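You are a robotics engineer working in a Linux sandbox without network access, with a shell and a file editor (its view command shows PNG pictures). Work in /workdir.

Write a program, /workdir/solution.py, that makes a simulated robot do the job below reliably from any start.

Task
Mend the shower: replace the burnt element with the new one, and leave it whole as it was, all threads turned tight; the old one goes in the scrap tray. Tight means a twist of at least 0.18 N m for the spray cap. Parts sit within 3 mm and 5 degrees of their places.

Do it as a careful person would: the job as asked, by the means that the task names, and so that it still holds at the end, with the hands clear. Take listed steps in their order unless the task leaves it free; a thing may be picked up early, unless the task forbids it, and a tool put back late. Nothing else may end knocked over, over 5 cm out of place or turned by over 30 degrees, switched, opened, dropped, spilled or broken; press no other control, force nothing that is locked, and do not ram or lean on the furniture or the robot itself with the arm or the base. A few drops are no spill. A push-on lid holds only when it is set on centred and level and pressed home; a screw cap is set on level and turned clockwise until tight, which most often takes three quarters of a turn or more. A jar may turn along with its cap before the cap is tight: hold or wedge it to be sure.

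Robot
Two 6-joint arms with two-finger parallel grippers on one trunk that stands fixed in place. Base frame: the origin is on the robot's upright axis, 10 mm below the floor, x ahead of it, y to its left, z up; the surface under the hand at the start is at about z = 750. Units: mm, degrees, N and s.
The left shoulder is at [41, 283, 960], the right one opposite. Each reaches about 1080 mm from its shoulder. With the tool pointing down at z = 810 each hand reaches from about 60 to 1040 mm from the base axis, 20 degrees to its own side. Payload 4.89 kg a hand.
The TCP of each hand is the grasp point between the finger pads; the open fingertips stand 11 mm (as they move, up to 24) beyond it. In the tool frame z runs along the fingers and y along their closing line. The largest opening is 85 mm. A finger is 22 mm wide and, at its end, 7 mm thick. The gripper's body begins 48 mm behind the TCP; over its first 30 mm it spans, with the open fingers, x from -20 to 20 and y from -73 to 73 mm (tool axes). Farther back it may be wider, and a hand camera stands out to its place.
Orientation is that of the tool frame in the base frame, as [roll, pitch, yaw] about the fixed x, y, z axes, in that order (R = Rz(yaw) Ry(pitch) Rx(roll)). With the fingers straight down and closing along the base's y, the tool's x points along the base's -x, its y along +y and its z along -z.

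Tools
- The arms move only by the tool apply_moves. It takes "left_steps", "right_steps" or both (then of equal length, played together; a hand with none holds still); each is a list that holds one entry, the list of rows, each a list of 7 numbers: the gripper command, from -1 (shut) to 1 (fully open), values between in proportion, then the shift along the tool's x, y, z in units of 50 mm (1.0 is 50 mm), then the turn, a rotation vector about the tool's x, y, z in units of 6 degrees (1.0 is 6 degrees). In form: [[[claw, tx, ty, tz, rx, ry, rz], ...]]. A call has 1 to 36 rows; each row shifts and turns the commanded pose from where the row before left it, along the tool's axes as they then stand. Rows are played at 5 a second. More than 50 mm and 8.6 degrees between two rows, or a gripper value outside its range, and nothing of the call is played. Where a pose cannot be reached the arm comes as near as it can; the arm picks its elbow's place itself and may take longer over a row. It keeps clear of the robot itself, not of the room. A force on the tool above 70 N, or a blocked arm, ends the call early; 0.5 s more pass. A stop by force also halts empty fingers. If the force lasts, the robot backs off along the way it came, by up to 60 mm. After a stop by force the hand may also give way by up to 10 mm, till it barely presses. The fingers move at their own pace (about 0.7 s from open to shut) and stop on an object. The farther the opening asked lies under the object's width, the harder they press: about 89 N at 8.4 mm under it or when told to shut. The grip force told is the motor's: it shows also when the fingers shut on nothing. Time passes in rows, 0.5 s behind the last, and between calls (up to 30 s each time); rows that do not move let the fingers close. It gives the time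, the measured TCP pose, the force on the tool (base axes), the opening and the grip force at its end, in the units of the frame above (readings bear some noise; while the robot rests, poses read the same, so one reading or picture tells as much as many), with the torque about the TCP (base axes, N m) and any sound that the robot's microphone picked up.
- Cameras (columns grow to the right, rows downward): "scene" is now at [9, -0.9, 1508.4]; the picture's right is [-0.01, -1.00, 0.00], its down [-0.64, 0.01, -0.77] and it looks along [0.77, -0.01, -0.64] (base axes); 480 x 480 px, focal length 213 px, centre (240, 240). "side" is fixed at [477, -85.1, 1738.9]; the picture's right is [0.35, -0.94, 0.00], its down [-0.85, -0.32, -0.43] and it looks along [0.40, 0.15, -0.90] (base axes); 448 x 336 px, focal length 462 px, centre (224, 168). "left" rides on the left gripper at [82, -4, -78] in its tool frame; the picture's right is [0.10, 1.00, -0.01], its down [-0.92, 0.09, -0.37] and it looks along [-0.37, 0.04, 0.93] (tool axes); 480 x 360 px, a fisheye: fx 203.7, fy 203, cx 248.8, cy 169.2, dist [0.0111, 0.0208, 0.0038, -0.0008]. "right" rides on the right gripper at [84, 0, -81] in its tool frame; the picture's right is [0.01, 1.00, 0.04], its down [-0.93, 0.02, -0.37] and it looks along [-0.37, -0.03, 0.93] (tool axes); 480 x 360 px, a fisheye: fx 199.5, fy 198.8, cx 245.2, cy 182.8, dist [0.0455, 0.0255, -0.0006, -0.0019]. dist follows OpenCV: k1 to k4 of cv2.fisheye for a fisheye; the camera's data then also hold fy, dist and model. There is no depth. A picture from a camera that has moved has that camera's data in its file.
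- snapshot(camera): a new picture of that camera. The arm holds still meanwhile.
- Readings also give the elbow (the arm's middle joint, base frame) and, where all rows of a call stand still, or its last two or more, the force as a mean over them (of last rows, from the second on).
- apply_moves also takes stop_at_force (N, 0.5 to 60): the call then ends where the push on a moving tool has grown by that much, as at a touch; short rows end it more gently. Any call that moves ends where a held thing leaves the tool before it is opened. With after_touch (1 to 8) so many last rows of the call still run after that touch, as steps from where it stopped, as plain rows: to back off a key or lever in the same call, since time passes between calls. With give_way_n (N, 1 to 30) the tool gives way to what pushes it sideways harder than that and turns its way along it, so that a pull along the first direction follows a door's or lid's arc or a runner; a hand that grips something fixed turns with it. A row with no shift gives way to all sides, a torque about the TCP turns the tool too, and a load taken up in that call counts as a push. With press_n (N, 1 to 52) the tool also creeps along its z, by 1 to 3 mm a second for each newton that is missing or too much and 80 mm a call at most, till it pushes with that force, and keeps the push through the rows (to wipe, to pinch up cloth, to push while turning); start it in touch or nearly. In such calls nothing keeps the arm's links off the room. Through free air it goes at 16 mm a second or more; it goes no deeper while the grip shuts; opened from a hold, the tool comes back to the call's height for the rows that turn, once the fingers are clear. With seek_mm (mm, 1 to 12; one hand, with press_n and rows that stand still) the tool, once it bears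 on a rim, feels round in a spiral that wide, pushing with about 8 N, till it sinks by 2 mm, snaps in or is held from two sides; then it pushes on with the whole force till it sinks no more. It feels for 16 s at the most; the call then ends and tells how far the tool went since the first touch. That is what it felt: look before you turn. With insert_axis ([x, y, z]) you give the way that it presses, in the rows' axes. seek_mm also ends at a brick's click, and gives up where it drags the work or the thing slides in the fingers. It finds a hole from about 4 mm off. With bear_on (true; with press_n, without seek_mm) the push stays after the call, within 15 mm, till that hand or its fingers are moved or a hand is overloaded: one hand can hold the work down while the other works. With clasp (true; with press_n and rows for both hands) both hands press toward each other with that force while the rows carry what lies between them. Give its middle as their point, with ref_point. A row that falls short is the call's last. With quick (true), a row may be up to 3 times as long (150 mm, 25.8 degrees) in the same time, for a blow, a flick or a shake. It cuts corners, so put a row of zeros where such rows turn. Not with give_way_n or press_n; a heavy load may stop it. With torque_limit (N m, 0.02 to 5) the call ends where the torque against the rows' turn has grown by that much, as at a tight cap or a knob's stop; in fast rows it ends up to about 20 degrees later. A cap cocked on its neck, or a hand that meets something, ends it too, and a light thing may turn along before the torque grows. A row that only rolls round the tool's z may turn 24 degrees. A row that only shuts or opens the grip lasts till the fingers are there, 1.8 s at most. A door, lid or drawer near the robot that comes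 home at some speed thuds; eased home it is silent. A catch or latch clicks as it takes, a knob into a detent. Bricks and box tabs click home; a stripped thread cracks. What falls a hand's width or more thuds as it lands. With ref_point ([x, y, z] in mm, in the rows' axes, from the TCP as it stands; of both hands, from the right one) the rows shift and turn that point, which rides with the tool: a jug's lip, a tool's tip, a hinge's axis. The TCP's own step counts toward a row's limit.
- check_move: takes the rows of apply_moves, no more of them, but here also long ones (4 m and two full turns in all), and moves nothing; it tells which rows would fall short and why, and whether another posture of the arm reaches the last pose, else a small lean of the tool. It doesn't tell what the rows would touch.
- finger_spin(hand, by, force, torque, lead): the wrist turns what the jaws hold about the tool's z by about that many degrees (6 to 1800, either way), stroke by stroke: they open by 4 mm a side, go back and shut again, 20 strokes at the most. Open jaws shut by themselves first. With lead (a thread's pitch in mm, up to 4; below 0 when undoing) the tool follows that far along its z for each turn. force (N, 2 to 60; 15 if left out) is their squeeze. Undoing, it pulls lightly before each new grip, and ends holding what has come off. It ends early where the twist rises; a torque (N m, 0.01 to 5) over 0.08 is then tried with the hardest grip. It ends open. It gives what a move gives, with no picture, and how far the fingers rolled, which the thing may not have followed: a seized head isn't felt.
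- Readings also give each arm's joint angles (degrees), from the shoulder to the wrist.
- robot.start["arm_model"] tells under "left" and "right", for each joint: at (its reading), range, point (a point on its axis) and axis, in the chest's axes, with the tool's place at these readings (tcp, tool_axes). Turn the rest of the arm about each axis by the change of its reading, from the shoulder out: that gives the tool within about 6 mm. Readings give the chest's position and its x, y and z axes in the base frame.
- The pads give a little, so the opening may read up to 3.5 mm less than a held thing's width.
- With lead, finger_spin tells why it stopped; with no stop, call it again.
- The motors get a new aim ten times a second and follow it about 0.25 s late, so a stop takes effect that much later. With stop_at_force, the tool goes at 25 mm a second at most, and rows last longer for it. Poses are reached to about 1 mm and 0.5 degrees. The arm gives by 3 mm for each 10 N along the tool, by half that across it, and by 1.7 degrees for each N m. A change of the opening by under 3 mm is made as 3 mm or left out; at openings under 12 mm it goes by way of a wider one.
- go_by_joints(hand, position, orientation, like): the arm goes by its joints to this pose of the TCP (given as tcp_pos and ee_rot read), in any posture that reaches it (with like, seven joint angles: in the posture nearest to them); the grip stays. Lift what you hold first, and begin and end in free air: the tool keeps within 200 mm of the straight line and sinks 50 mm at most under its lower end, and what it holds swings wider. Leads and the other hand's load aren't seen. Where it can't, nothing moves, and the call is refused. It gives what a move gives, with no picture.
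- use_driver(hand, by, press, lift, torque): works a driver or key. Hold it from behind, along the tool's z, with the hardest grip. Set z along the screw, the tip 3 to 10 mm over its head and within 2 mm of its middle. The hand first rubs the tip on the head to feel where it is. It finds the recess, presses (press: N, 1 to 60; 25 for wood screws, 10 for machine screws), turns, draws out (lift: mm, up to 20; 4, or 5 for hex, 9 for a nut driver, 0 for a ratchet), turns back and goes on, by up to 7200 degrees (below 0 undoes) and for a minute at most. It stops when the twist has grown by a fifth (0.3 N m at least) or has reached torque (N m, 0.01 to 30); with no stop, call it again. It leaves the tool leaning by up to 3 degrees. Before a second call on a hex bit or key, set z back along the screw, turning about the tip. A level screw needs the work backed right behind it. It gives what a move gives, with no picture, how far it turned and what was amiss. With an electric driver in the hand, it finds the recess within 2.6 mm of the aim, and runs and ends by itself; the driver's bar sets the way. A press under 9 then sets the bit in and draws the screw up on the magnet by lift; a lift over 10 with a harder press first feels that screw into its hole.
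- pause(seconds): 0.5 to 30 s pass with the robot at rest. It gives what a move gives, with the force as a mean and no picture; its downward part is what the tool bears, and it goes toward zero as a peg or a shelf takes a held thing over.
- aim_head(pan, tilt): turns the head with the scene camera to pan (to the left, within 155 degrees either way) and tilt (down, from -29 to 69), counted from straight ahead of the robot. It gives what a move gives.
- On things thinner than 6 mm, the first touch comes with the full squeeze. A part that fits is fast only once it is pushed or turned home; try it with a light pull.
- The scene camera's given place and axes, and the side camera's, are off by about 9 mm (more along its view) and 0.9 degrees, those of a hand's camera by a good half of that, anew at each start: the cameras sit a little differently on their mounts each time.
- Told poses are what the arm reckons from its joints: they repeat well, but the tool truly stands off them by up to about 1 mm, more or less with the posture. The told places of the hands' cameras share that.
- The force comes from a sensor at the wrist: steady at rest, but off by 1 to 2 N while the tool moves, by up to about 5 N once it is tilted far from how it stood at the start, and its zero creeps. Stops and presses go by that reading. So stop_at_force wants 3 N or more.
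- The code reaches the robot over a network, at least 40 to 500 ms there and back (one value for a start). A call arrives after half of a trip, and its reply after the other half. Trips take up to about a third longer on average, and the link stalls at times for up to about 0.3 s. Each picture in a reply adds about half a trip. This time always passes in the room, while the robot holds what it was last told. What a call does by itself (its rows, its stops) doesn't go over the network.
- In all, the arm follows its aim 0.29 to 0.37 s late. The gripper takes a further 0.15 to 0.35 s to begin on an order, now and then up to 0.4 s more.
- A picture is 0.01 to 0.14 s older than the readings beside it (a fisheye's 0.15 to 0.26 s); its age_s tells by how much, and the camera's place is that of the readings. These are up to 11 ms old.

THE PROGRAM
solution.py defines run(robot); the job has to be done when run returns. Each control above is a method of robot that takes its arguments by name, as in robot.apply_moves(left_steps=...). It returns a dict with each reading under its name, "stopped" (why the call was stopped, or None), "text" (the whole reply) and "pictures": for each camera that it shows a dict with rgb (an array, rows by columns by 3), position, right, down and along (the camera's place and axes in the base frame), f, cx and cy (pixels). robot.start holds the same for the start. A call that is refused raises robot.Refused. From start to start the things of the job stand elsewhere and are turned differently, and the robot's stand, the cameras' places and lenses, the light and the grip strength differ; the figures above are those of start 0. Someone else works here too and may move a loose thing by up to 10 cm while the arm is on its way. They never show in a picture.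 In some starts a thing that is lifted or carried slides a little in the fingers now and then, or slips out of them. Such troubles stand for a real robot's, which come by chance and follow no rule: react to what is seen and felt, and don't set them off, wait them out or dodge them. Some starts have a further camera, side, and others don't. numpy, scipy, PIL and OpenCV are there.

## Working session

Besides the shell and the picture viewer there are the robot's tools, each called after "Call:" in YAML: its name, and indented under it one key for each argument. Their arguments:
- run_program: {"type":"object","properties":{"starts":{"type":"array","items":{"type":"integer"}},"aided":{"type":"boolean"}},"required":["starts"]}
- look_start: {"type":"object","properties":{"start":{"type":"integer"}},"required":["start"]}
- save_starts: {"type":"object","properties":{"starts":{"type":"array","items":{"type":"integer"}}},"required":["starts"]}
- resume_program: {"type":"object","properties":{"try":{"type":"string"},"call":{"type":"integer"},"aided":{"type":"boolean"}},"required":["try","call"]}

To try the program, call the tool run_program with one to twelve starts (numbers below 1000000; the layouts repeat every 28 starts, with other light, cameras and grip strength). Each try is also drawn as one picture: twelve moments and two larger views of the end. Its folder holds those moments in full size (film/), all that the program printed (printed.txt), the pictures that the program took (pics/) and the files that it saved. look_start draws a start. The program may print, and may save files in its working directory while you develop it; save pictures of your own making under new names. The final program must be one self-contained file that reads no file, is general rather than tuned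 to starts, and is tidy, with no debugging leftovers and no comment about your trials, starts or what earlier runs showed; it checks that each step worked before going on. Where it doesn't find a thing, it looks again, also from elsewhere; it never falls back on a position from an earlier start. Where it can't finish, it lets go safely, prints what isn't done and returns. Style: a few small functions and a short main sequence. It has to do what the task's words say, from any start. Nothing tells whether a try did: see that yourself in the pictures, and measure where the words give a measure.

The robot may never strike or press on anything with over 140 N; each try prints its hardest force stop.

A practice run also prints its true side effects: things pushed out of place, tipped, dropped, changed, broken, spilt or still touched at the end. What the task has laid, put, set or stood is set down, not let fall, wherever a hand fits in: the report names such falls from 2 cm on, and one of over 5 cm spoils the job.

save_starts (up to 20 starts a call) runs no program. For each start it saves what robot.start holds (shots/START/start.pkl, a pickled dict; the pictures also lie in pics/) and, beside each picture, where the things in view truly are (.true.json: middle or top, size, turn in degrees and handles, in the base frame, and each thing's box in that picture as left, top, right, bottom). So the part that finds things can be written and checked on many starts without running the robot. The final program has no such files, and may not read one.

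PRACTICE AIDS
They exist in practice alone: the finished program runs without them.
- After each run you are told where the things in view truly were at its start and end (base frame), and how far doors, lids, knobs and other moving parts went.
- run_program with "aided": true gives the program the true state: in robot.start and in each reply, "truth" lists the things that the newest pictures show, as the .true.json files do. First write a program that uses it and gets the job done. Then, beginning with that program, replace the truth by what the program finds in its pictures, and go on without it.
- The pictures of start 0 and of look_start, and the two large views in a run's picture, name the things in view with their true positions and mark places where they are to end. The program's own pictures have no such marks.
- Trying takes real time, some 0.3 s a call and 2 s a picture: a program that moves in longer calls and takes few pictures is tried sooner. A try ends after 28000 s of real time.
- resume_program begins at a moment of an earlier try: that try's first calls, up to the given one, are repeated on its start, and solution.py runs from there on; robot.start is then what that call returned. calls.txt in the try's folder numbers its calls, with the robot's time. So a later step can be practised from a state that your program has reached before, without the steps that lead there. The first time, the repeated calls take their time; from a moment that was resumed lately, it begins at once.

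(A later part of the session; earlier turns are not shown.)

View /workdir/v/a.png

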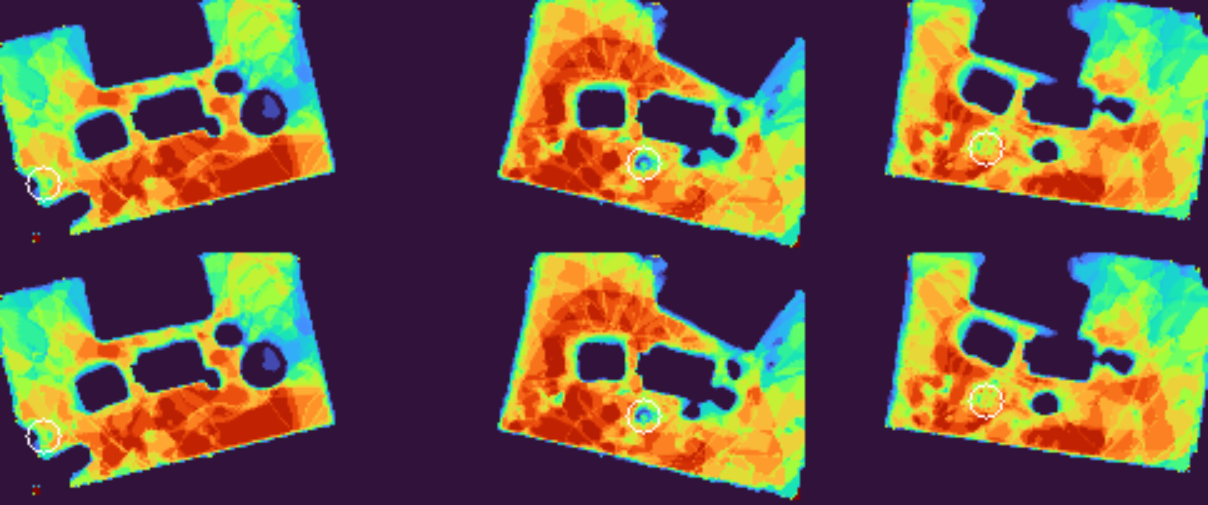

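```bash
cd /workdir && wc -l src/*.py && cat src/a_geom.py src/b_view.py
```

```text
  143 src/a_geom.py
  116 src/b_view.py
  166 src/c_table.py
  256 src/d_parts.py
  250 src/e_hand.py
  253 src/f_handling.py
  357 src/g_job.py
 1541 total
"""Mend the electric shower: open it, swap the heating element, close it again.

Lengths are in mm, angles in degrees, poses are 4 x 4 matrices in the base frame.
A part's pose sits in the middle of its top, with z running down its axis to its foot.
"""
import contextlib
import functools
import itertools

import cv2
import numpy as np
from numpy.linalg import inv, norm
from scipy import ndimage
from scipy.optimize import least_squares, minimize
from scipy.spatial.transform import Rotation

X, Y, Z = np.eye(3)


class Trouble(Exception):
    """A step did not work."""


class NoRoom(Trouble):
    """An arm cannot get where it is needed without coming too near to something."""


# ---------------------------------------------------------------- geometry

def unit(v):
    v = np.asarray(v, float)
    return v / np.maximum(norm(v, axis=-1, keepdims=True), 1e-9)


def heading(v):
    return np.degrees(np.arctan2(v[1], v[0]))


def level(degrees):
    return np.array([np.cos(np.radians(degrees)), np.sin(np.radians(degrees)), 0.])


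def wrap(angle, period=360.):
    return (angle + period / 2) % period - period / 2


def at_height(p, z):
    return np.array([p[0], p[1], z], float)


def pose(p, axes=np.eye(3)):
    T = np.eye(4)
    T[:3, :3], T[:3, 3] = axes, p
    return T


def origin(T):
    return T[..., :3, 3]


def axis(T):
    return T[..., :3, 2]


def turn(vector):
    """The pose of a turn about a vector, by its length."""
    return pose(0., cv2.Rodrigues(np.radians(vector))[0])


def turn_between(a, b):
    """The vector, in the axes of pose a, of the turn that leads to pose b."""
    return Rotation.from_matrix(a[:3, :3].T @ b[:3, :3]).as_rotvec(degrees=True)


def leant(T, lean, toward):
    """A pose tipped about its origin, so that what pointed down leans toward a heading."""
    return pose(origin(T)) @ turn(lean * level(toward - 90)) @ pose(-origin(T)) @ T


def frame(p, x, z):
    """The pose at p with the given z, and an x as near as can be to the given one."""
    y = unit(np.cross(z, x))
    return pose(p, np.column_stack([np.cross(y, unit(z)), y, unit(z)]))


def down(p, yaw=0.):
    """The pose at p whose z points down; at yaw 0 a hand's camera is on the robot's side."""
    return frame(p, -level(yaw), -Z)


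def between(a, b, roll=0., step=40., swing=8.):
    """The poses that lead from a (left out) to b, with a further roll about their own z."""
    spin = turn_between(a, b)
    n = int(max(norm(origin(b) - origin(a)) / step, norm(spin + roll * Z) / swing)) + 1
    return np.array([pose(t * (origin(b) - origin(a))) @ a @ turn(t * spin) @ turn(t * roll * Z)
                     for t in np.arange(1, n + 1) / n])


def climb(score, steps, rounds=2):
    """The offsets, of about the size of the steps, at which a score is highest, and that score."""
    free = np.diag(np.asarray(steps, float))[np.nonzero(steps)]
    x = np.zeros(len(free))
    for size in .4 ** np.arange(rounds):
        corners = x + size * np.vstack([0 * x, np.eye(len(x))])
        x = minimize(lambda x: -score(x @ free), x, method='Nelder-Mead',
                     options=dict(initial_simplex=corners, xatol=.03, fatol=np.inf)).x
    return x @ free, score(x @ free)


def nudged(T, offsets):
    """A pose shifted along and turned about its own axes."""
    return T @ pose(offsets[:3]) @ turn(offsets[3:6])


def shoulder(side):
    return np.array([60., 420. * side, 960.])


def arm_posture(side, poses):
    """Elbow-up postures for tool poses (side: 1 left, -1 right).

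    Gives the slack (negative out of reach or beyond a joint's range), the corners of
    the links from the elbow to the wrist, and the angle of the last joint."""
    base, tx, tz = shoulder(side), poses[:, :3, 0], axis(poses)
    wrist3 = origin(poses) - 242 * tz
    d = wrist3 - base
    far = np.maximum(norm(d[:, :2], axis=1), 135)
    pan = np.arctan2(d[:, 1], d[:, 0]) + side * np.arcsin(134 / far)
    u = np.column_stack([np.cos(pan), np.sin(pan), 0 * pan])
    v = np.cross(Z, u)
    a = unit(np.cross(tz, v))
    wrist2 = wrist3 - 100 * a
    out, up = np.sum((wrist2 - base) * u, 1), wrist2[:, 2] - base[2]
    span = np.hypot(out, up)
    bend = np.arccos(np.clip((span ** 2 - 425 ** 2 - 392.2 ** 2) / (2 * 425 * 392.2), -1, 1))
    lift = np.arctan2(out, up) - np.arctan2(392.2 * np.sin(bend), 425 + 392.2 * np.cos(bend))
    elbow = base + 425 * (np.sin(lift)[:, None] * u + np.cos(lift)[:, None] * Z)
    pitch = np.degrees(lift + bend + np.arctan2(a[:, 2], np.sum(a * u, 1)))
    sway = np.degrees(np.arcsin(np.clip(np.sum(tz * v, 1), -1, 1)))
    roll = np.degrees(np.arctan2(-np.sum(np.cross(a, tx) * tz, 1), -np.sum(a * tx, 1)))
    slack = np.min([816.5 - span, far - 260, 3 * (150 - np.degrees(bend)), 3 * (150 - abs(pitch - 103)),
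                    3 * (70 - abs(sway)), 3 * (171 - abs(roll))], axis=0)
    return slack, np.stack([elbow, wrist2 + 134 * side * v, wrist2, wrist3], axis=1), roll


# ---------------------------------------------------------------- cameras

def blur(image, sigma):
    return cv2.GaussianBlur(np.float32(image), (0, 0), sigma)


def disc(radius):
    return cv2.getStructuringElement(cv2.MORPH_ELLIPSE, (2 * radius + 1,) * 2)


def patch(centre, reach, step, across=X, along=Y):
    """A square grid of points about a centre."""
    s = np.arange(-reach, reach + step / 2, step)
    return centre + s[:, None, None] * across + s[None, :, None] * along


class View:
    """A picture of a hand's fisheye camera, with the correction of its seat and its white."""

    def __init__(self, picture, mount, white):
        self.rgb = np.ascontiguousarray(picture['rgb'], np.uint8)
        self.grey = np.float32(self.rgb).mean(2)
        self.mount, self.white = mount, white
        self.told = frame(picture['position'], picture['right'], picture['along'])
        self.focal = np.array([picture['f'], picture['fy']])
        self.centre = np.array([picture['cx'], picture['cy']]) - .5
        self.dist = np.r_[np.array(picture['dist'])[::-1], 1.]
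        self.correct()

    def correct(self):
        seat = nudged(self.told, self.mount)
        self.place, self.axes = origin(seat), seat[:3, :3]

    def project(self, points):
        local = (np.asarray(points) - self.place) @ self.axes
        off = np.maximum(np.hypot(local[..., 0], local[..., 1]), 1e-9)
        angle = np.minimum(np.arctan2(off, local[..., 2]), 1.6)
        scale = angle * np.polyval(self.dist, angle ** 2) / off
        return local[..., :2] * scale[..., None] * self.focal + self.centre

    def rays(self, pixels):
        flat = (np.asarray(pixels, float) - self.centre) / self.focal
        angles = np.linspace(0, 1.6, 801)
        angle = np.interp(norm(flat, axis=-1), angles * np.polyval(self.dist, angles ** 2), angles)[..., None]
        return np.concatenate([unit(flat) * np.sin(angle), np.cos(angle)], axis=-1) @ self.axes.T

    def sample(self, image, grid, outside=0.):
        """What an image made from this picture shows at a grid of points in the room."""
        return cv2.remap(np.float32(image), np.float32(self.project(grid)), None, cv2.INTER_LINEAR,
                         borderValue=(outside,) * 4)

    def lit(self):
        """The pixels that are clear of the black fingers and corners."""
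        dark = cv2.morphologyEx(np.uint8(blur(self.rgb.max(2), 1) < 35), cv2.MORPH_OPEN, disc(3))
        return cv2.dilate(dark, disc(7)) == 0

    def warmth(self):
        """About 1 for the element's orange, 0 for grey and black, -1 for the cup's blue."""
        r, g, b = cv2.split(np.float32(blur(self.rgb, .6) / self.white))
        return 2.8 * (r - b) / (r + g + b + .3)

    def slopes(self):
        """How steeply the brightness rises along the rows and down the columns."""
        shade = blur(np.log(self.grey + 20), 1.2)
        return np.dstack([cv2.Sobel(shade, -1, 1, 0), cv2.Sobel(shade, -1, 0, 1)]) / 8

    def features(self):
        points, codes = cv2.SIFT_create(contrastThreshold=.02, enable_precise_upscale=True).detectAndCompute(
            np.uint8(self.grey), np.uint8(self.lit))
        return np.array([k.pt for k in points]), np.sqrt(codes / codes.sum(1, keepdims=True))


def crossings(a, b, in_a, in_b):
    """Where the rays of matched points in two views meet, how far off, and by how many pixels they miss."""
    ra, rb, base = a.rays(in_a), b.rays(in_b), b.place - a.place
    normal = np.cross(ra, rb)
    size = np.maximum(np.sum(normal ** 2, 1), 1e-9)
    far = np.array([np.sum(np.cross(base, r) * normal, 1) / size for r in (rb, ra)])
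    miss = a.focal[0] * (normal @ base) / np.sqrt(size) / np.maximum(norm(far, axis=0), 1e-9)
    return a.place + far[0][:, None] * ra, far.min(0), miss


def matches(a, b):
    (in_a, code_a), (in_b, code_b) = a.features, b.features
    unlike = 1 - code_a @ code_b.T
    best, two = unlike.argmin(1), np.partition(unlike, 1, axis=1)
    sure = (unlike.argmin(0)[best] == np.arange(len(best))) & (two[:, 0] < .6 * two[:, 1])
    in_a, in_b = in_a[sure], in_b[best[sure]]
    _, far, miss = crossings(a, b, in_a, in_b)
    sound = (far > 60) & (far < 2000) & (abs(miss) < 4 + 2000 / np.maximum(far, 1))
    return a, b, in_a[sound], in_b[sound]


def calibrate(views, mounts):
    """Corrects the seats of both hand cameras so that their pictures agree.

    Gives the points that the pictures share, and for each a place that it was seen from."""
    pairs = [matches(a, b) for a, b in itertools.combinations(views, 2) if norm(a.place - b.place) > 40]
    pairs = [pair for pair in pairs if len(pair[2]) >= 8]

    def errors(x):
        mounts[:] = x.reshape(2, 6)
        for view in views:
            view.correct()
        return np.concatenate([crossings(*pair)[2] / .3 for pair in pairs] + list(mounts / np.repeat([5, .5], 3)))

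    for tolerance in (5, 1):
        errors(least_squares(errors, mounts.flatten(), loss='cauchy', f_scale=tolerance, max_nfev=12).x)
    return np.stack([(point, view.place) for pair in pairs for point, _, miss in zip(*crossings(*pair))
                     if abs(miss) < 1 for view in pair[:2]], axis=1)
```

```bash
cd /workdir && cat src/c_table.py
```

```text
# ---------------------------------------------------------------- the table and what stands on it

ROUGH_TABLE = 745.
TALLEST = 290.


def grain(view, grid, within):
    """The fine texture that a view shows on a plane, inside a mask."""
    ok = (view.sample(within, grid) > .99) & (norm(grid - view.place, axis=-1) < 900)
    shade = view.sample(np.log(blur(view.grey, .8) + 10), grid) * ok
    fine, coarse = (blur(shade, s) / (blur(ok, s) + 1e-6) for s in (1, 3))
    return np.tanh((fine - coarse) / .015) * ok


def on_table(view, image):
    """The usual value of an image over the middle of the table."""
    middle = patch(np.array([750, 0, ROUGH_TABLE]), 240, 8, X, 2 * Y)
    return np.median(view.sample(image, middle)[view.sample(view.lit, middle) > .99], axis=0)


def plain_regions(view):
    """Numbers the regions of a picture that have the table's tint and no sharp edge in them."""
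    shade = np.log(np.float32(view.rgb) + 10)
    fine = blur(shade, 1.1) - blur(shade, 3)
    slope = norm([cv2.Sobel(fine, -1, 1, 0), cv2.Sobel(fine, -1, 0, 1)], axis=0).max(2) / 8
    tint = (blur(shade, 1.5) - on_table(view, shade)).std(2)
    faint = max(.007, 2.8 * on_table(view, slope))
    edge = ndimage.binary_propagation(slope > 2 * faint, np.ones((3, 3)), slope > faint)
    plain = np.uint8(~edge & (tint < .09) & view.lit & (view.grey < 250))
    return cv2.dilate(np.uint16(ndimage.label(cv2.erode(plain, disc(4)))[0]), disc(4))


def table_height(views, guess=ROUGH_TABLE):
    """The height of the plane on which the textures of all views fall together."""
    plain = [plain_regions(view) > 0 for view in views]

    def agreement(z):
        grid = patch(np.array([750, 0, z]), 450, 5)
        grains = np.array([grain(view, grid, mask) for view, mask in zip(views, plain)])
        return np.sum(grains.sum(0) ** 2) / np.sum(grains ** 2)

    for step in (8, 2, .5):
        guess = max(guess + step * np.arange(-5, 6), key=agreement)
    return guess


def largest(mask):
    blobs = ndimage.label(mask)[0]
    return mask & (blobs == np.bincount(blobs.ravel(), mask.ravel()).argmax())


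def hull(mask):
    return cv2.fillConvexPoly(np.zeros(mask.shape, np.uint8), cv2.convexHull(cv2.findNonZero(np.uint8(mask))), 1) > 0


def bare_table(views, grid):
    """For each view, where on the table's plane it sees the bare top: plain, and grained as in the others."""
    regions = [plain_regions(view) for view in views]
    grains = [grain(view, grid, r > 0) for view, r in zip(views, regions)]
    for view, region, own in zip(views, regions, grains):
        rest, number = sum(grains) - own, np.int32(np.rint(view.sample(region, grid)) * (own != 0))
        terms = own * rest, own ** 2, rest ** 2, own != 0
        both, a, b, size = (np.bincount(number.ravel(), t.ravel())[number] + 1e-9 for t in terms)
        whole = both / np.sqrt(a * b) > .42 + 3 / np.sqrt(size)
        both, a, b, size = (blur(t, 4) + 1e-9 for t in terms)
        yield ndimage.binary_opening(whole & (both / np.sqrt(a * b) > .3), disc(3))


def spot_oblong(views, centre, reach, hue, outline, within):
    """Searches a level plane for a shape of a hue: how well it matches, its middle and its long direction."""
    grid, flat, votes, seen, found = patch(centre, reach, 4), patch(0 * Z, 160, 4), 0, .01, []
    for view in views:
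        tone, depth, _ = cv2.split(cv2.cvtColor(view.sample(view.rgb / view.white, grid), cv2.COLOR_RGB2HSV))
        lit = view.sample(view.lit, grid)
        votes, seen = votes + lit * (depth > .3) * (abs(wrap(tone - hue)) < 14), seen + lit
    image = np.float32(np.clip(2.5 * votes / seen - .5, 0, 1) * within(grid))
    for degrees in range(0, 360, 5):
        out = outline(flat @ level(degrees), flat @ level(degrees + 90))
        inside, around = out < 0, abs(out - 20) < 10
        match = cv2.filter2D(image, -1, inside / inside.sum() - around / around.sum())
        found.append((match.max(), grid.reshape(-1, 3)[match.argmax()], level(degrees)))
    return max(found, key=lambda f: f[0])


def off_tray(along, across):
    return np.maximum(abs(along) - 75, abs(across) - 54)


def off_board(along, across):
    """How far points lie off the bare wood of the board that carries the shower."""
    return np.max([abs(along) - 112, abs(across) - 68, 48 - np.hypot(along - 36, across)], axis=0)


def before_leaflet(points, layers):
    """Which cells lie in the free air over the leaflet's leaning front, found as a plane among the points."""
    points = points[(abs(points[:, 2] - layers[0, 0, 0, 2] - 160) < 130) & (points[:, 0] < 1400)]
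    trio = points[np.random.default_rng(0).integers(len(points), size=(3, 500))]
    normals = unit(np.cross(trio[1] - trio[0], trio[2] - trio[0]))
    near = (abs(points @ normals.T - np.sum(normals * trio[0], 1)) < 5) & (abs(abs(normals[:, 2]) - .35) < .2)
    on = points[near[:, near.sum(0).argmax()]]
    normal = np.linalg.svd(on - on.mean(0), full_matrices=False)[2][2]
    ahead, along = (layers - on.mean(0)) @ normal * np.sign(normal[2]), unit(np.cross(normal, Z))
    first, last = np.percentile(on @ along, [1, 99]) + [-40, 40]
    return (ahead > 8) & (ahead[0] < 30) & (layers @ along > first) & (layers @ along < last)


def on_sight_lines(points, eyes, layers):
    """Which cells lie on the lines along which some points were seen."""
    along = np.linspace(points + 20 * unit(eyes - points), eyes, 150).reshape(-1, 3)
    index = np.roll(along - layers[0, 0, 0], 1, axis=1) / 10 + .5
    return np.histogramdd(index, [np.arange(n + 1) for n in layers.shape[:3]])[0] > 0


def behind(view, image, grid, layers):
    """What an image on the table's grid holds behind the points of the layers, as seen from a view."""
    eye, corner = view.place, grid[0, 0]
    feet = eye + (layers - eye) * (corner[2] - eye[2]) / (layers[..., 2:] - eye[2])
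    return np.array([cv2.remap(np.float32(image), where, None, cv2.INTER_LINEAR)
                     for where in np.float32((feet - corner)[..., 1::-1] / 4)])


class Relief:
    """A height map of the table: whatever the pictures do not see the bare top through is solid."""

    def __init__(self, views, points, eyes, table):
        grid = patch(np.array([800, 0, table]), 800, 4)[75:-75]
        self.cells = patch(np.array([800, 0, table]), 800, 10)[30:-30]
        layers = np.array([self.cells + h * Z for h in np.arange(0, TALLEST, 10)])
        bares = list(bare_table(views, grid))
        top = hull(largest(ndimage.binary_opening(sum(bares) > 1, disc(3))))
        counts = sum(behind(view, np.dstack([bare, top * view.sample(view.lit & (view.grey < 250), grid)]), grid, layers)
                     for view, bare in zip(views, bares))
        through, seen = counts[..., 0], counts[..., 1]
        solid = through < np.clip(.27 * seen, .9, np.where(layers[..., 2] < table + 100, 3.5, 1.9))
        solid &= ~before_leaflet(points, layers)
        solid[5:] &= ~on_sight_lines(points, eyes, layers[5:])
        self.inland = cv2.resize(4 * ndimage.distance_transform_edt(top), self.cells.shape[1::-1])
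        self.plainness = through[0] / (seen[0] + 1)
        self.height = np.zeros(self.inland.shape)
        layer = foot = ndimage.binary_dilation(ndimage.binary_opening(solid[0] & (self.inland > 30)))
        for k in range(len(solid)):
            layer = solid[k] & foot & ndimage.binary_dilation(layer)
            self.height[layer] = 10 * k + 10

    def settle(self, middle, along, half, height):
        """Puts a known height in the place of the estimate, over an oblong."""
        flat = self.cells - middle
        self.height[(abs(flat @ along) < half[0]) & (abs(flat @ np.cross(Z, along)) < half[1])] = height
        self.air = 10 * ndimage.distance_transform_edt(np.arange(0, 450, 10) > ndimage.grey_opening(self.height, 2)[..., None])

    def distance(self, points):
        index = np.moveaxis(points - self.cells[0, 0], -1, 0) / 10
        return ndimage.map_coordinates(self.air, index, order=1, mode='nearest')

    def within(self, points):
        return self.at(self.inland, points) > 10

    def open_ground(self, points):
        """Where a loose part may lie: on the table, and not inside what stands there."""
        return self.within(points) & (self.at(ndimage.grey_erosion(self.height, 5), points) < 60)

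    def at(self, image, points):
        """What an image on the map's cells holds under the points."""
        return ndimage.map_coordinates(image, np.moveaxis(points - self.cells[0, 0], -1, 0)[:2] / 10, order=1)
```

```bash
cd /workdir && cat src/e_hand.py
```

```text
# ---------------------------------------------------------------- the arms

OPEN = 85.
SQUEEZE = 5.
HAND_BALLS = [(0, 45, -60, 30), (0, -45, -60, 30), (0, 0, -90, 42), (0, 0, -135, 48), (0, 0, -185, 48),
              (-35, 0, -80, 25), (84, 0, -85, 30), (45, 0, -110, 30)]


def cramp(room):
    """The cost of having little free space."""
    return np.maximum(30 - room, 0) ** 2 / 100


def in_jaws(hold, part):
    """A hold as the closed jaws make it: the part midway between them, and square to them."""
    endwise = abs(axis(hold)[1]) > .7
    along = unit(axis(hold) * (Y if endwise else X + Z))
    across = -Z if endwise else np.cross(Y, along)
    return frame(origin(hold @ part.to_middle) * (X + Z), across, along) @ inv(part.to_middle)


class Hand:
    """An arm with its gripper and camera; load is the part that it holds, hold that part's pose in the tool."""

    def __init__(self, bench, name, side, mount):
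        self.bench, self.name, self.side, self.mount = bench, name, side, mount
        self.white, self.opening, self.load, self.hold = np.ones(3, np.float32), OPEN, None, None
        self.read(bench.robot.start)

    @property
    def other(self):
        return self.bench.hands[self.side > 0]

    def read(self, reply):
        place, angles, self.torque, self.width, self.grip = (
            reply[f'{self.name}_{key}'] for key in ('tcp_pos', 'ee_rot', 'torque', 'gripper_width', 'grasp_force'))
        self.pose = pose(place, Rotation.from_euler('xyz', angles, degrees=True).as_matrix())

    def play(self, poses=(), rest=2, **options):
        """Moves through the poses, then rests for some rows; tells why it stopped early, if it did."""
        claw, path = self.opening / 42.5 - 1, [self.pose, *poses]
        rows = [[claw, *origin(inv(a) @ b) / 50, *turn_between(a, b) / 6] for a, b in zip(path, path[1:])]
        rows = np.array(rows + [[claw, 0, 0, 0, 0, 0, 0]] * rest)
        for some in np.array_split(rows, (len(rows) + 35) // 36):
            reply = self.bench.robot.apply_moves(**{f'{self.name}_steps': [some.tolist()]}, **options)
            self.bench.read(reply)
            if reply['stopped']:
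                return reply['stopped']

    def follow(self, poses):
        """Moves through free air and settles on the last pose."""
        goal, stopped = poses[-1], self.play(poses)
        short = norm(origin(self.pose - goal))
        if not stopped and short < 45 and (short > .4 or norm(turn_between(self.pose, goal)) > .3):
            stopped = self.play(between(self.pose, goal))
        if stopped or short >= 45:
            raise Trouble(f'the {self.name} arm was {stopped or "unable to go on"}')

    def move(self, goal):
        self.follow(self.route(self.pose, goal))

    def feel(self, goal, force=4., step=4.):
        """Creeps toward a pose; tells whether it met something on the way."""
        return bool(self.play(between(self.pose, goal, step=step), rest=1, stop_at_force=force))

    def lower(self, goal, beyond):
        """Creeps down to a pose and a little beyond; tells whether the load came to bear."""
        self.feel(pose(6 * Z) @ goal)
        return self.feel(pose(-beyond * Z) @ goal, step=1.2)

    def draw_back(self, by=50):
        self.move(self.pose @ pose(-by * Z))

    def jaws(self, opening):
        self.opening = min(opening, OPEN)
        self.play(rest=3)

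    def grasp(self, part):
        span = part.span(self.pose)
        self.jaws(span - SQUEEZE)
        if self.grip < 5 or abs(self.width - span) > 6:
            part.astray = True
            self.let_go(part)
            raise Trouble(f'the fingers did not get hold of the {part.name}')
        self.load, self.hold = part, in_jaws(inv(self.pose) @ part.pose, part)

    def take(self, part, grip):
        """Feels its way to a pose with the open fingers, narrower if they meet something, and shuts them on the part."""
        if self.feel(grip, 5):
            self.draw_back(4)
            self.jaws(part.span(grip) + 5)
            self.feel(grip, 5)
        short = norm(origin(self.pose - grip))
        if short > 7.5:
            part.hemmed_in = not part.hemmed_in
            self.draw_back()
            raise Trouble(f'the fingers did not get around the {part.name}')
        self.move(grip if short < 1.5 else self.pose @ pose(-2 * Z))
        self.grasp(part)
        part.hemmed_in = False

    def release(self, part):
        self.load = None
        self.jaws(part.span(self.pose) + 16)

    def let_go(self, part):
        self.release(part)
        self.draw_back()

    @property
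    def by_top(self):
        return axis(self.hold)[2] > .7

    @property
    def offers_top(self):
        """Whether the load's top stands out between the fingers, free for the other hand."""
        return abs(axis(self.hold)[0]) > .7 and axis(self.hold)[2] < .2

    def look(self):
        return View(self.bench.robot.snapshot(camera=self.name)['pictures'][self.name], self.mount, self.white)

    def balls(self, poses, whole=True):
        """Centres and radii of balls that cover the arm; if whole, its fingers and load too."""
        own = list(HAND_BALLS)
        if whole:
            own += [(0, s * (self.opening / 2 + y), z, 18) for s in (1, -1) for y, z in ((4, 8), (15, -25))]
            if self.load:
                own.append((*origin(self.hold @ self.load.to_middle), np.hypot(self.load.radius, self.load.length / 2)))
        own, links = np.array(own, float), arm_posture(self.side, poses)[1]
        forearm = np.linspace(links[:, 0], links[:, 1], 7, axis=1)
        centres = origin(poses)[:, None] + np.einsum('nij,bj->nbi', poses[:, :3, :3], own[:, :3])
        return np.concatenate([centres, forearm, links[:, 2:]], axis=1), np.r_[own[:, 3], [58] * 9]

    def room(self, poses, whole=True):
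        """The free space around the arm at each pose; far below zero where the pose is out of reach."""
        centres, radii = self.balls(poses, whole)
        free = self.bench.relief.distance(centres)
        for part in self.bench.loose_parts():
            gap = norm(centres - part.middle, axis=-1) - np.hypot(part.radius, part.length / 2)
            at_work = ~np.bool_(whole) & (norm(origin(poses) - part.middle, axis=-1, keepdims=True) < 60)
            free = np.where(at_work, free, np.minimum(free, gap))
        if whole:
            theirs, sizes = self.other.balls(self.other.pose[None])
            free = np.minimum(free, np.min(norm(centres[:, :, None] - theirs[0], axis=-1) - sizes, axis=-1))
        slack = arm_posture(self.side, poses)[0]
        return np.where(slack > 0, np.min(free - radii, axis=1), slack - 200)

    def room_to_enter(self, poses, back, whole=False):
        """The free space at each pose, or some way back along its z if that is less."""
        return np.minimum(self.room(poses, whole), self.room(poses @ pose(-back * Z), whole))

    def easiest(self, options, back=0., whole=False):
        """Of (cost, pose) options the best pose that has room; else None."""
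        costs, poses = map(np.array, zip(*options))
        room = self.room_to_enter(poses, back, whole)
        best = np.argmin(costs + cramp(room))
        return poses[best] if room[best] > -self.bench.leeway else None

    def outward(self, point):
        return heading(point - shoulder(self.side))

    def raised(self, T, z):
        """A pose lifted to a height, and leant outward as far as the arm needs for that."""
        lift = max(z - T[2, 3], 0)
        tries = np.array([leant(pose(lift * Z) @ T, lean, self.outward(origin(T))) for lean in range(0, 60, 4)])
        return tries[np.argmax(np.minimum(arm_posture(self.side, tries)[0], 6 + lift / 10))]

    def route(self, *stations):
        """Straight legs through the stations, with the wrist rolling the way that its range allows."""
        legs = []
        for a, b in zip(stations, stations[1:]):
            roll = arm_posture(self.side, np.array([a, *between(a, b)]))[2]
            legs.append(between(a, b, roll[-1] - np.unwrap(roll, period=360)[-1], 30))
        return np.concatenate(legs)

    def travel(self, goal, alone=True):
        """Goes to a pose by the lowest arch that is clear; if it works alone, the other arm makes way first."""
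        if alone:
            self.other.rest()
        lowest = self.bench.table + (170 if norm(origin(goal - self.pose)[:2]) > 120 else 50)
        routes = [self.route(self.pose, self.raised(self.pose, z), self.raised(goal, z), goal)
                  for z in np.arange(lowest, self.bench.table + TALLEST + 150, 30)]
        route = min(routes, key=lambda r: np.sum(np.maximum(25 - self.room(r), 0) ** 2) + 10 * len(r))
        if self.room(route).min() < min(0, *self.room(np.array([self.pose, goal]))) - 15 - self.bench.leeway:
            raise NoRoom(f'the {self.name} arm has no clear way')
        self.follow(route)

    def rest(self):
        aside = down([480, 400 * self.side, ROUGH_TABLE + TALLEST + 90])
        if norm(origin(aside - self.pose)) > 5:
            self.travel(aside, alone=False)

    def look_at(self, point):
        """A picture from as nearly above a point as there is room for."""
        self.other.rest()
        options = [(far / 40 + lean / 8 + norm(turn_between(self.pose, down(point, yaw))) / 90,
                    leant(down(point, yaw), lean, self.outward(point)) @ pose([-70, 0, -far]))
                   for far in (120, 170, 230, 300) for lean in (0, 15, 30, 45) for yaw in range(0, 360, 30)]
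        goal = self.easiest(options, whole=True)
        if goal is None:
            raise NoRoom(f'the {self.name} camera cannot get over the place')
        self.travel(goal)
        return self.look()


class Bench:
    """The robot and all that it has found out about the work."""

    def __init__(self, robot):
        self.robot, self.mounts, self.parts, self.leeway, self.heard = robot, np.zeros((2, 6)), [], 0, ''
        self.standpoints = itertools.cycle([(0, 0, 0), (-40, 25, 20), (-70, -15, 40)])
        self.hands = Hand(self, 'left', 1, self.mounts[0]), Hand(self, 'right', -1, self.mounts[1])

    @property
    def plugged(self):
        """Whether an element is fast in the socket, which snaps as it takes and pops as it lets go."""
        return self.heard.rfind('snap') > self.heard.rfind('pop')

    def seat(self, part):
        return self.socket @ pose(-part.rise * Z)

    def in_shower(self, part):
        return norm((part.middle - origin(self.socket))[:2]) < 25

    def in_tray(self, part):
        return off_tray(*placed(inv(self.tray), part.middle)[:2]) < 0

    def nearer(self, point):
        return self.hands[int(point[1] < 0)]

    def holder(self, part):
        return next((hand for hand in self.hands if hand.load is part), None)

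    def loose_parts(self):
        return [part for part in self.parts if not self.holder(part)]

    def read(self, reply):
        self.heard += ''.join(line for line in reply['text'].splitlines() if 'heard' in line)
        for hand in self.hands:
            hand.read(reply)
        for hand in self.hands:
            part = hand.load
            if part:
                part.pose = hand.pose @ hand.hold
                if hand.grip < 4 or hand.width < part.span(hand.pose) - 8:
                    hand.load, part.astray = None, True
                    part.pose = part.lying(at_height(part.middle, self.table + part.radius), 0)
                    raise Trouble(f'the {part.name} slipped out of the fingers')
```

```bash
cd /workdir && cat src/f_handling.py
```

```text
# ---------------------------------------------------------------- finding and handling the parts

SURVEY = [(640, 130, 1120, 25, 0, 0), (810, 150, 1100, 0, -8, 0), (880, 300, 1100, -90, 15, 0),
          (900, 480, 1110, -140, 20, 0), (780, 480, 1110, 0, 35, 90), (600, 330, 1130, 0, 40, -90)]


def survey(bench):
    """Pictures of the whole table from both hands, taken high above it and each time from other places."""
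    views, shift = [], np.array(next(bench.standpoints))
    for (*place, yaw, lean, toward), hand in itertools.product(SURVEY, bench.hands):
        hand.move(leant(down((place + shift) * [1, hand.side, 1], hand.side * yaw), lean, hand.side * toward))
        views.append(hand.look())
    return views


def look_around(bench, place, sides=(1, 0, -1)):
    """Pictures of the shower from some sides, with the working hand at a place over it."""
    hand, views = bench.worker, []
    hand.opening = OPEN
    for side in sides:
        hand.travel(down(place, np.mean(bench.yaws) + side * min(np.ptp(bench.yaws) / 2, 90)))
        views.append(hand.look())
    return views


def height_in_shower(bench, part):
    """Looks how far a part stands over its seat in the shower; None if it is not there."""
    seat = bench.seat(part)
    views = look_around(bench, origin(seat) + 45 * Z, (1, -1))
    match, seen = part.fit_along(views, seat, (0, -10))
    if match > FAINT:
        height = seen[2, 3] - seat[2, 3]
        part.pose = pose(max(height, 0) * Z) @ seat
        return height


def look_for(bench, part, place):
    """Looks for a part about a place on the table, and again from right above what may be it."""
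    for _ in range(3):
        hand, place = bench.nearer(place), at_height(place, bench.table)
        view = hand.look_at(place + part.radius * Z)
        match, found = part.find([view], place, 150, bench.relief.open_ground)
        was, place = place, origin(found @ part.to_middle)
        if match < LIKELY or norm((place - was)[:2]) < 35:
            break
    if match < SURE:
        return False
    part.pose = found
    if part.astray:
        views = [view, hand.look_at(place - 80 * level(hand.outward(place)))]
        part.pose = part.fit(views, found, (2, 2, 5, 0, 0, 0) if part.stands else (5, 3, 3, 8, 0, 0))[1]
    part.upturned = part.stands and not part.shows_top(view)
    return True


def locate(bench, part):
    """Finds a part, looking first where it was and then ever farther off."""
    if bench.in_shower(part) and (not part.astray or height_in_shower(bench, part) is not None):
        return
    places = bench.relief.cells[::17, ::17][bench.relief.inland[::17, ::17] > 20]
    for place in sorted([part.middle, *places], key=lambda p: norm(p - part.middle)):
        with contextlib.suppress(NoRoom):
            if look_for(bench, part, place):
                return
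    raise Trouble(f'the {part.name} was not found')


def grip_on(hand, part, slant=1.):
    """The best pose in which to take a part, or None.

    A standing part is taken from above, a lying one across its waist, or by its ends if it is hemmed in.
    The slant limits how far the hand may hang over the top of a lying part."""
    if part.stands:
        place, yaws = origin(part.pose) - part.depth * Z, range(-170, 180, 10)
        return hand.easiest([(abs(abs(yaw) - 90 * part.hemmed_in) / 60, down(place, yaw)) for yaw in yaws], 60)
    options, waist = [], origin(part.pose @ pose(part.waist * Z))
    line = np.cross(Z, axis(part.pose)) if part.hemmed_in else axis(part.pose)
    for way, lean, toward in itertools.product((1, -1), range(0, 40, 4), range(0, 360, 30)):
        z = axis(leant(down(waist), lean, toward))
        T = frame(waist, way * line, z)
        if z @ axis(part.pose) < slant and abs(T[2, 1]) < (.1 if part.hemmed_in else .35):
            cost = lean / 5 + 10 * abs(T[2, 1]) + T[0, 0] / 2 + (way < 0)
            options.append((cost, T @ pose(-max(27 - part.radius + abs(T[2, :2]) @ [9, 18], 10) * Z)))
    return hand.easiest(options, 50)


def pick(hand, part, grip):
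    """Takes a part off the table, after a last look at it from just above."""
    hand.opening = min(part.span(grip) + (36 if part.stands else part.radius), OPEN)
    hand.travel(grip @ pose(-55 * Z))
    for _ in range(2):
        match, seen = part.fit([hand.look()], part.pose, STANDING if part.stands else LYING)
        if match < LIKELY or norm(origin(seen - part.pose)) > 12:
            raise Trouble(f'the {part.name} is no longer where it was')
        grip, part.pose = (pose(origin(seen - part.pose)) if part.stands else seen @ inv(part.pose)) @ grip, seen
        hand.move(grip @ pose(-35 * Z))
    hand.take(part, grip)
    hand.draw_back()


def inspect(hand):
    """Looks how the element sits in the fingers, and corrects its hold.

    Held by its top, it is seen well only along its axis and across the line of sight."""
    part, view, guess = hand.load, hand.look(), hand.pose @ hand.hold
    if hand.by_top:
        guess = part.fit_along([view], guess, (-10, 0, 10))[1]
    match, seen = part.fit([view], guess, ASKEW)
    was, now = (placed(inv(hand.pose) @ T, np.outer((0, part.length), Z)) for T in (guess, seen))
    top, foot = was + (now - was) * (Y if hand.by_top else 1)
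    if match > MATCH:
        hand.hold = frame(top, hand.hold[:3, 0], foot - top)


def bring(hand, target, height):
    """Carries the load to a height over a pose; gives the tool's pose that would put it there."""
    hand.travel(pose(height * Z) @ target @ inv(hand.hold))
    if hand.load is hand.bench.new:
        inspect(hand)
        hand.move(pose(height * Z) @ target @ inv(hand.hold))
    return target @ inv(hand.hold)


def free_spots(hand, wish):
    """(cost, place) for the best places on the table: clear of all things, easy for a hand and near a wish."""
    relief = hand.bench.relief
    gap = 10 * ndimage.distance_transform_edt((relief.height == 0) & (blur(relief.plainness, 1.5) > .4))
    for part in hand.bench.loose_parts():
        gap = np.minimum(gap, norm((relief.cells - part.middle)[..., :2], axis=-1) - part.radius)
    clear = ((gap > 50) & (relief.inland > 70))[::3, ::3]
    places, gap, inland = (each[::3, ::3][clear] for each in (relief.cells, gap, relief.inland))
    costs = norm((places - wish)[:, :2], axis=1) / 80 - np.minimum(gap, 130) / 15 - np.minimum(inland, 150) / 25
    costs += cramp(hand.room_to_enter(np.array([down(place + 25 * Z) for place in places]), 100))
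    return [(costs[k], places[k]) for k in np.argsort(costs)[:80]]


def attitudes(hand):
    """(cost, pose) for the ways in which a hand can put its load down at the origin: upright, or as flat as may be."""
    part, options = hand.load, []
    if hand.by_top and not isinstance(part, Element):
        return [(abs(yaw) / 60, down(part.length * Z, yaw)) for yaw in (0, -45, 45, -90, 90)]
    for lean, way, roll in itertools.product((0, 12, 24, 35, 45, 55), range(0, 360, 20), (0, 180, 150, -150)):
        tool = leant(down(Z, way + roll), lean, way)
        middle = tool @ hand.hold @ part.to_middle
        slope = abs(axis(middle)[2])
        if slope < (.85 if isinstance(part, Element) else .2) and abs(tool[2, 1]) < .1 + slope:
            height = part.length / 2 * slope + part.radius * np.sqrt(1 - slope ** 2)
            options.append((14 * slope + lean / 40, pose(height * Z, middle[:3, :3]) @ inv(part.to_middle)))
    return options


def resting_pose(hand, spots):
    """The best pose in which a hand can leave its load at one of some (cost, place), or None."""
    ways = [(cost, T @ inv(hand.hold)) for cost, T in attitudes(hand)]
    goal = hand.easiest([(cost + more, pose(place) @ T) for cost, place in spots for more, T in ways], 60)
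    return None if goal is None else goal @ hand.hold


def set_down(hand, spots):
    """Lowers the load at the best of some places until it bears, lets go and draws back."""
    part, target = hand.load, resting_pose(hand, spots)
    if target is None:
        raise NoRoom(f'there is no room to set the {part.name} down')
    if not hand.lower(bring(hand, target, 45), 18) or norm(origin(part.pose - target)) > 35:
        hand.move(pose(40 * Z) @ hand.pose)
        raise Trouble(f'the {part.name} did not come to rest where it should')
    hand.let_go(part)


def park(hand):
    """Leaves the load on a free place on the hand's own side."""
    set_down(hand, free_spots(hand, [660, hand.bench.socket[1, 3] + 220 * hand.side, 0]))


def pass_over_table(hand):
    """Leaves the load where the other hand can take it with ease."""
    set_down(hand, free_spots(hand.other, [600, 0, 0]))


def facing(hand, place, lean, roll=0.):
    """A tool pose that leans toward the other hand; at a roll of 90 the camera is underneath."""
    return leant(down(place), lean, -90 * hand.side) @ turn(roll * hand.side * Z)


def meeting_place(bench):
    """Where over the table the hands can meet: low, away from the edge, and with room for both arms."""
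    def cost(place):
        room = min(hand.room(np.array([facing(hand, place, lean, roll) @ pose(-back * Z) for lean in (45, 66)
                                       for roll in (-90, 0, 90) for back in (20, 100)]), False).min()
                   for hand in bench.hands)
        room = min(room, bench.relief.distance(place[None])[0] - 50)
        near_edge = max(220 - bench.relief.at(bench.relief.inland, place[None])[0], 0)
        return place[2] + 20 * max(25 - room, 0) + near_edge ** 2 / 150

    return min((np.array([x, y, bench.table + z]) for x in range(440, 720, 50) for y in (0, -60, 60)
                for z in range(90, 380, 35)), key=cost)


def hand_over(giver):
    """Passes the load between a hand that has it across its waist and one that has it by its top.

    If the end that is offered turns out to be the foot, the giver keeps it and notes that."""
    part, taker, place = giver.load, giver.other, meeting_place(giver.bench)
    by_top, across = (giver, taker) if giver.by_top else (taker, giver)
    target = facing(by_top, place, 45) @ pose(-part.waist * Z)
    grips = {by_top: target @ pose(min(part.depth, 0) * Z),
             across: facing(across, place, 45, -90 if axis(giver.hold)[0] < -.7 else 90) @ pose(-14 * Z)}
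    target = frame(origin(target), np.cross(grips[giver][:3, 1], axis(target)), axis(target))
    bring(giver, target, 0)
    taker.opening = min(2 * part.radius + 18, OPEN)
    taker.travel(grips[taker] @ pose(-70 * Z), alone=False)
    part.upturned = False
    if taker is by_top and not part.shows_top(taker.look()):
        giver.hold = giver.hold @ pose(part.length * Z) @ turn(180 * Y)
        return
    taker.take(part, grips[taker])
    giver.release(part)
    giver.draw_back(80)


def show_foot(hand, place, lean, roll, steps):
    """Shows the load's foot to the other hand's camera; gives the picture and the pose seen in it."""
    other, part = hand.other, hand.load
    hand.move(facing(hand, place, lean, roll) @ pose(-57 * Z))
    other.move(facing(other, place, lean, 90) @ pose(-35 * Z))
    view = other.look()
    match, seen = part.fit([view], part.pose, steps)
    if match < LIKELY:
        other.draw_back()
        raise Trouble(f'the {part.name} was not seen in the fingers')
    return view, seen


def measure_element(hand):
    """Corrects the hold of the element by views from opposite sides; gives the roll of its pins."""
    part, other, place = hand.load, hand.other, meeting_place(hand.bench)
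    other.opening = OPEN
    for each in (hand, other):
        each.travel(facing(each, place, 55, 90) @ pose(-80 * Z), alone=False)
    inspect(hand)
    both = 0
    for roll in (90, -90):
        seen = show_foot(hand, place, 55, roll, ASKEW)[1]
        both = both + inv(hand.pose) @ seen
    hand.hold = frame(origin(both) / 2, X, axis(both))
    inspect(hand)
    pins = part.pin_roll(*show_foot(hand, place, 66, -90, STANDING))
    other.draw_back()
    if pins is None:
        raise Trouble(f'the pins of the {part.name} were not seen')
    return pins
```

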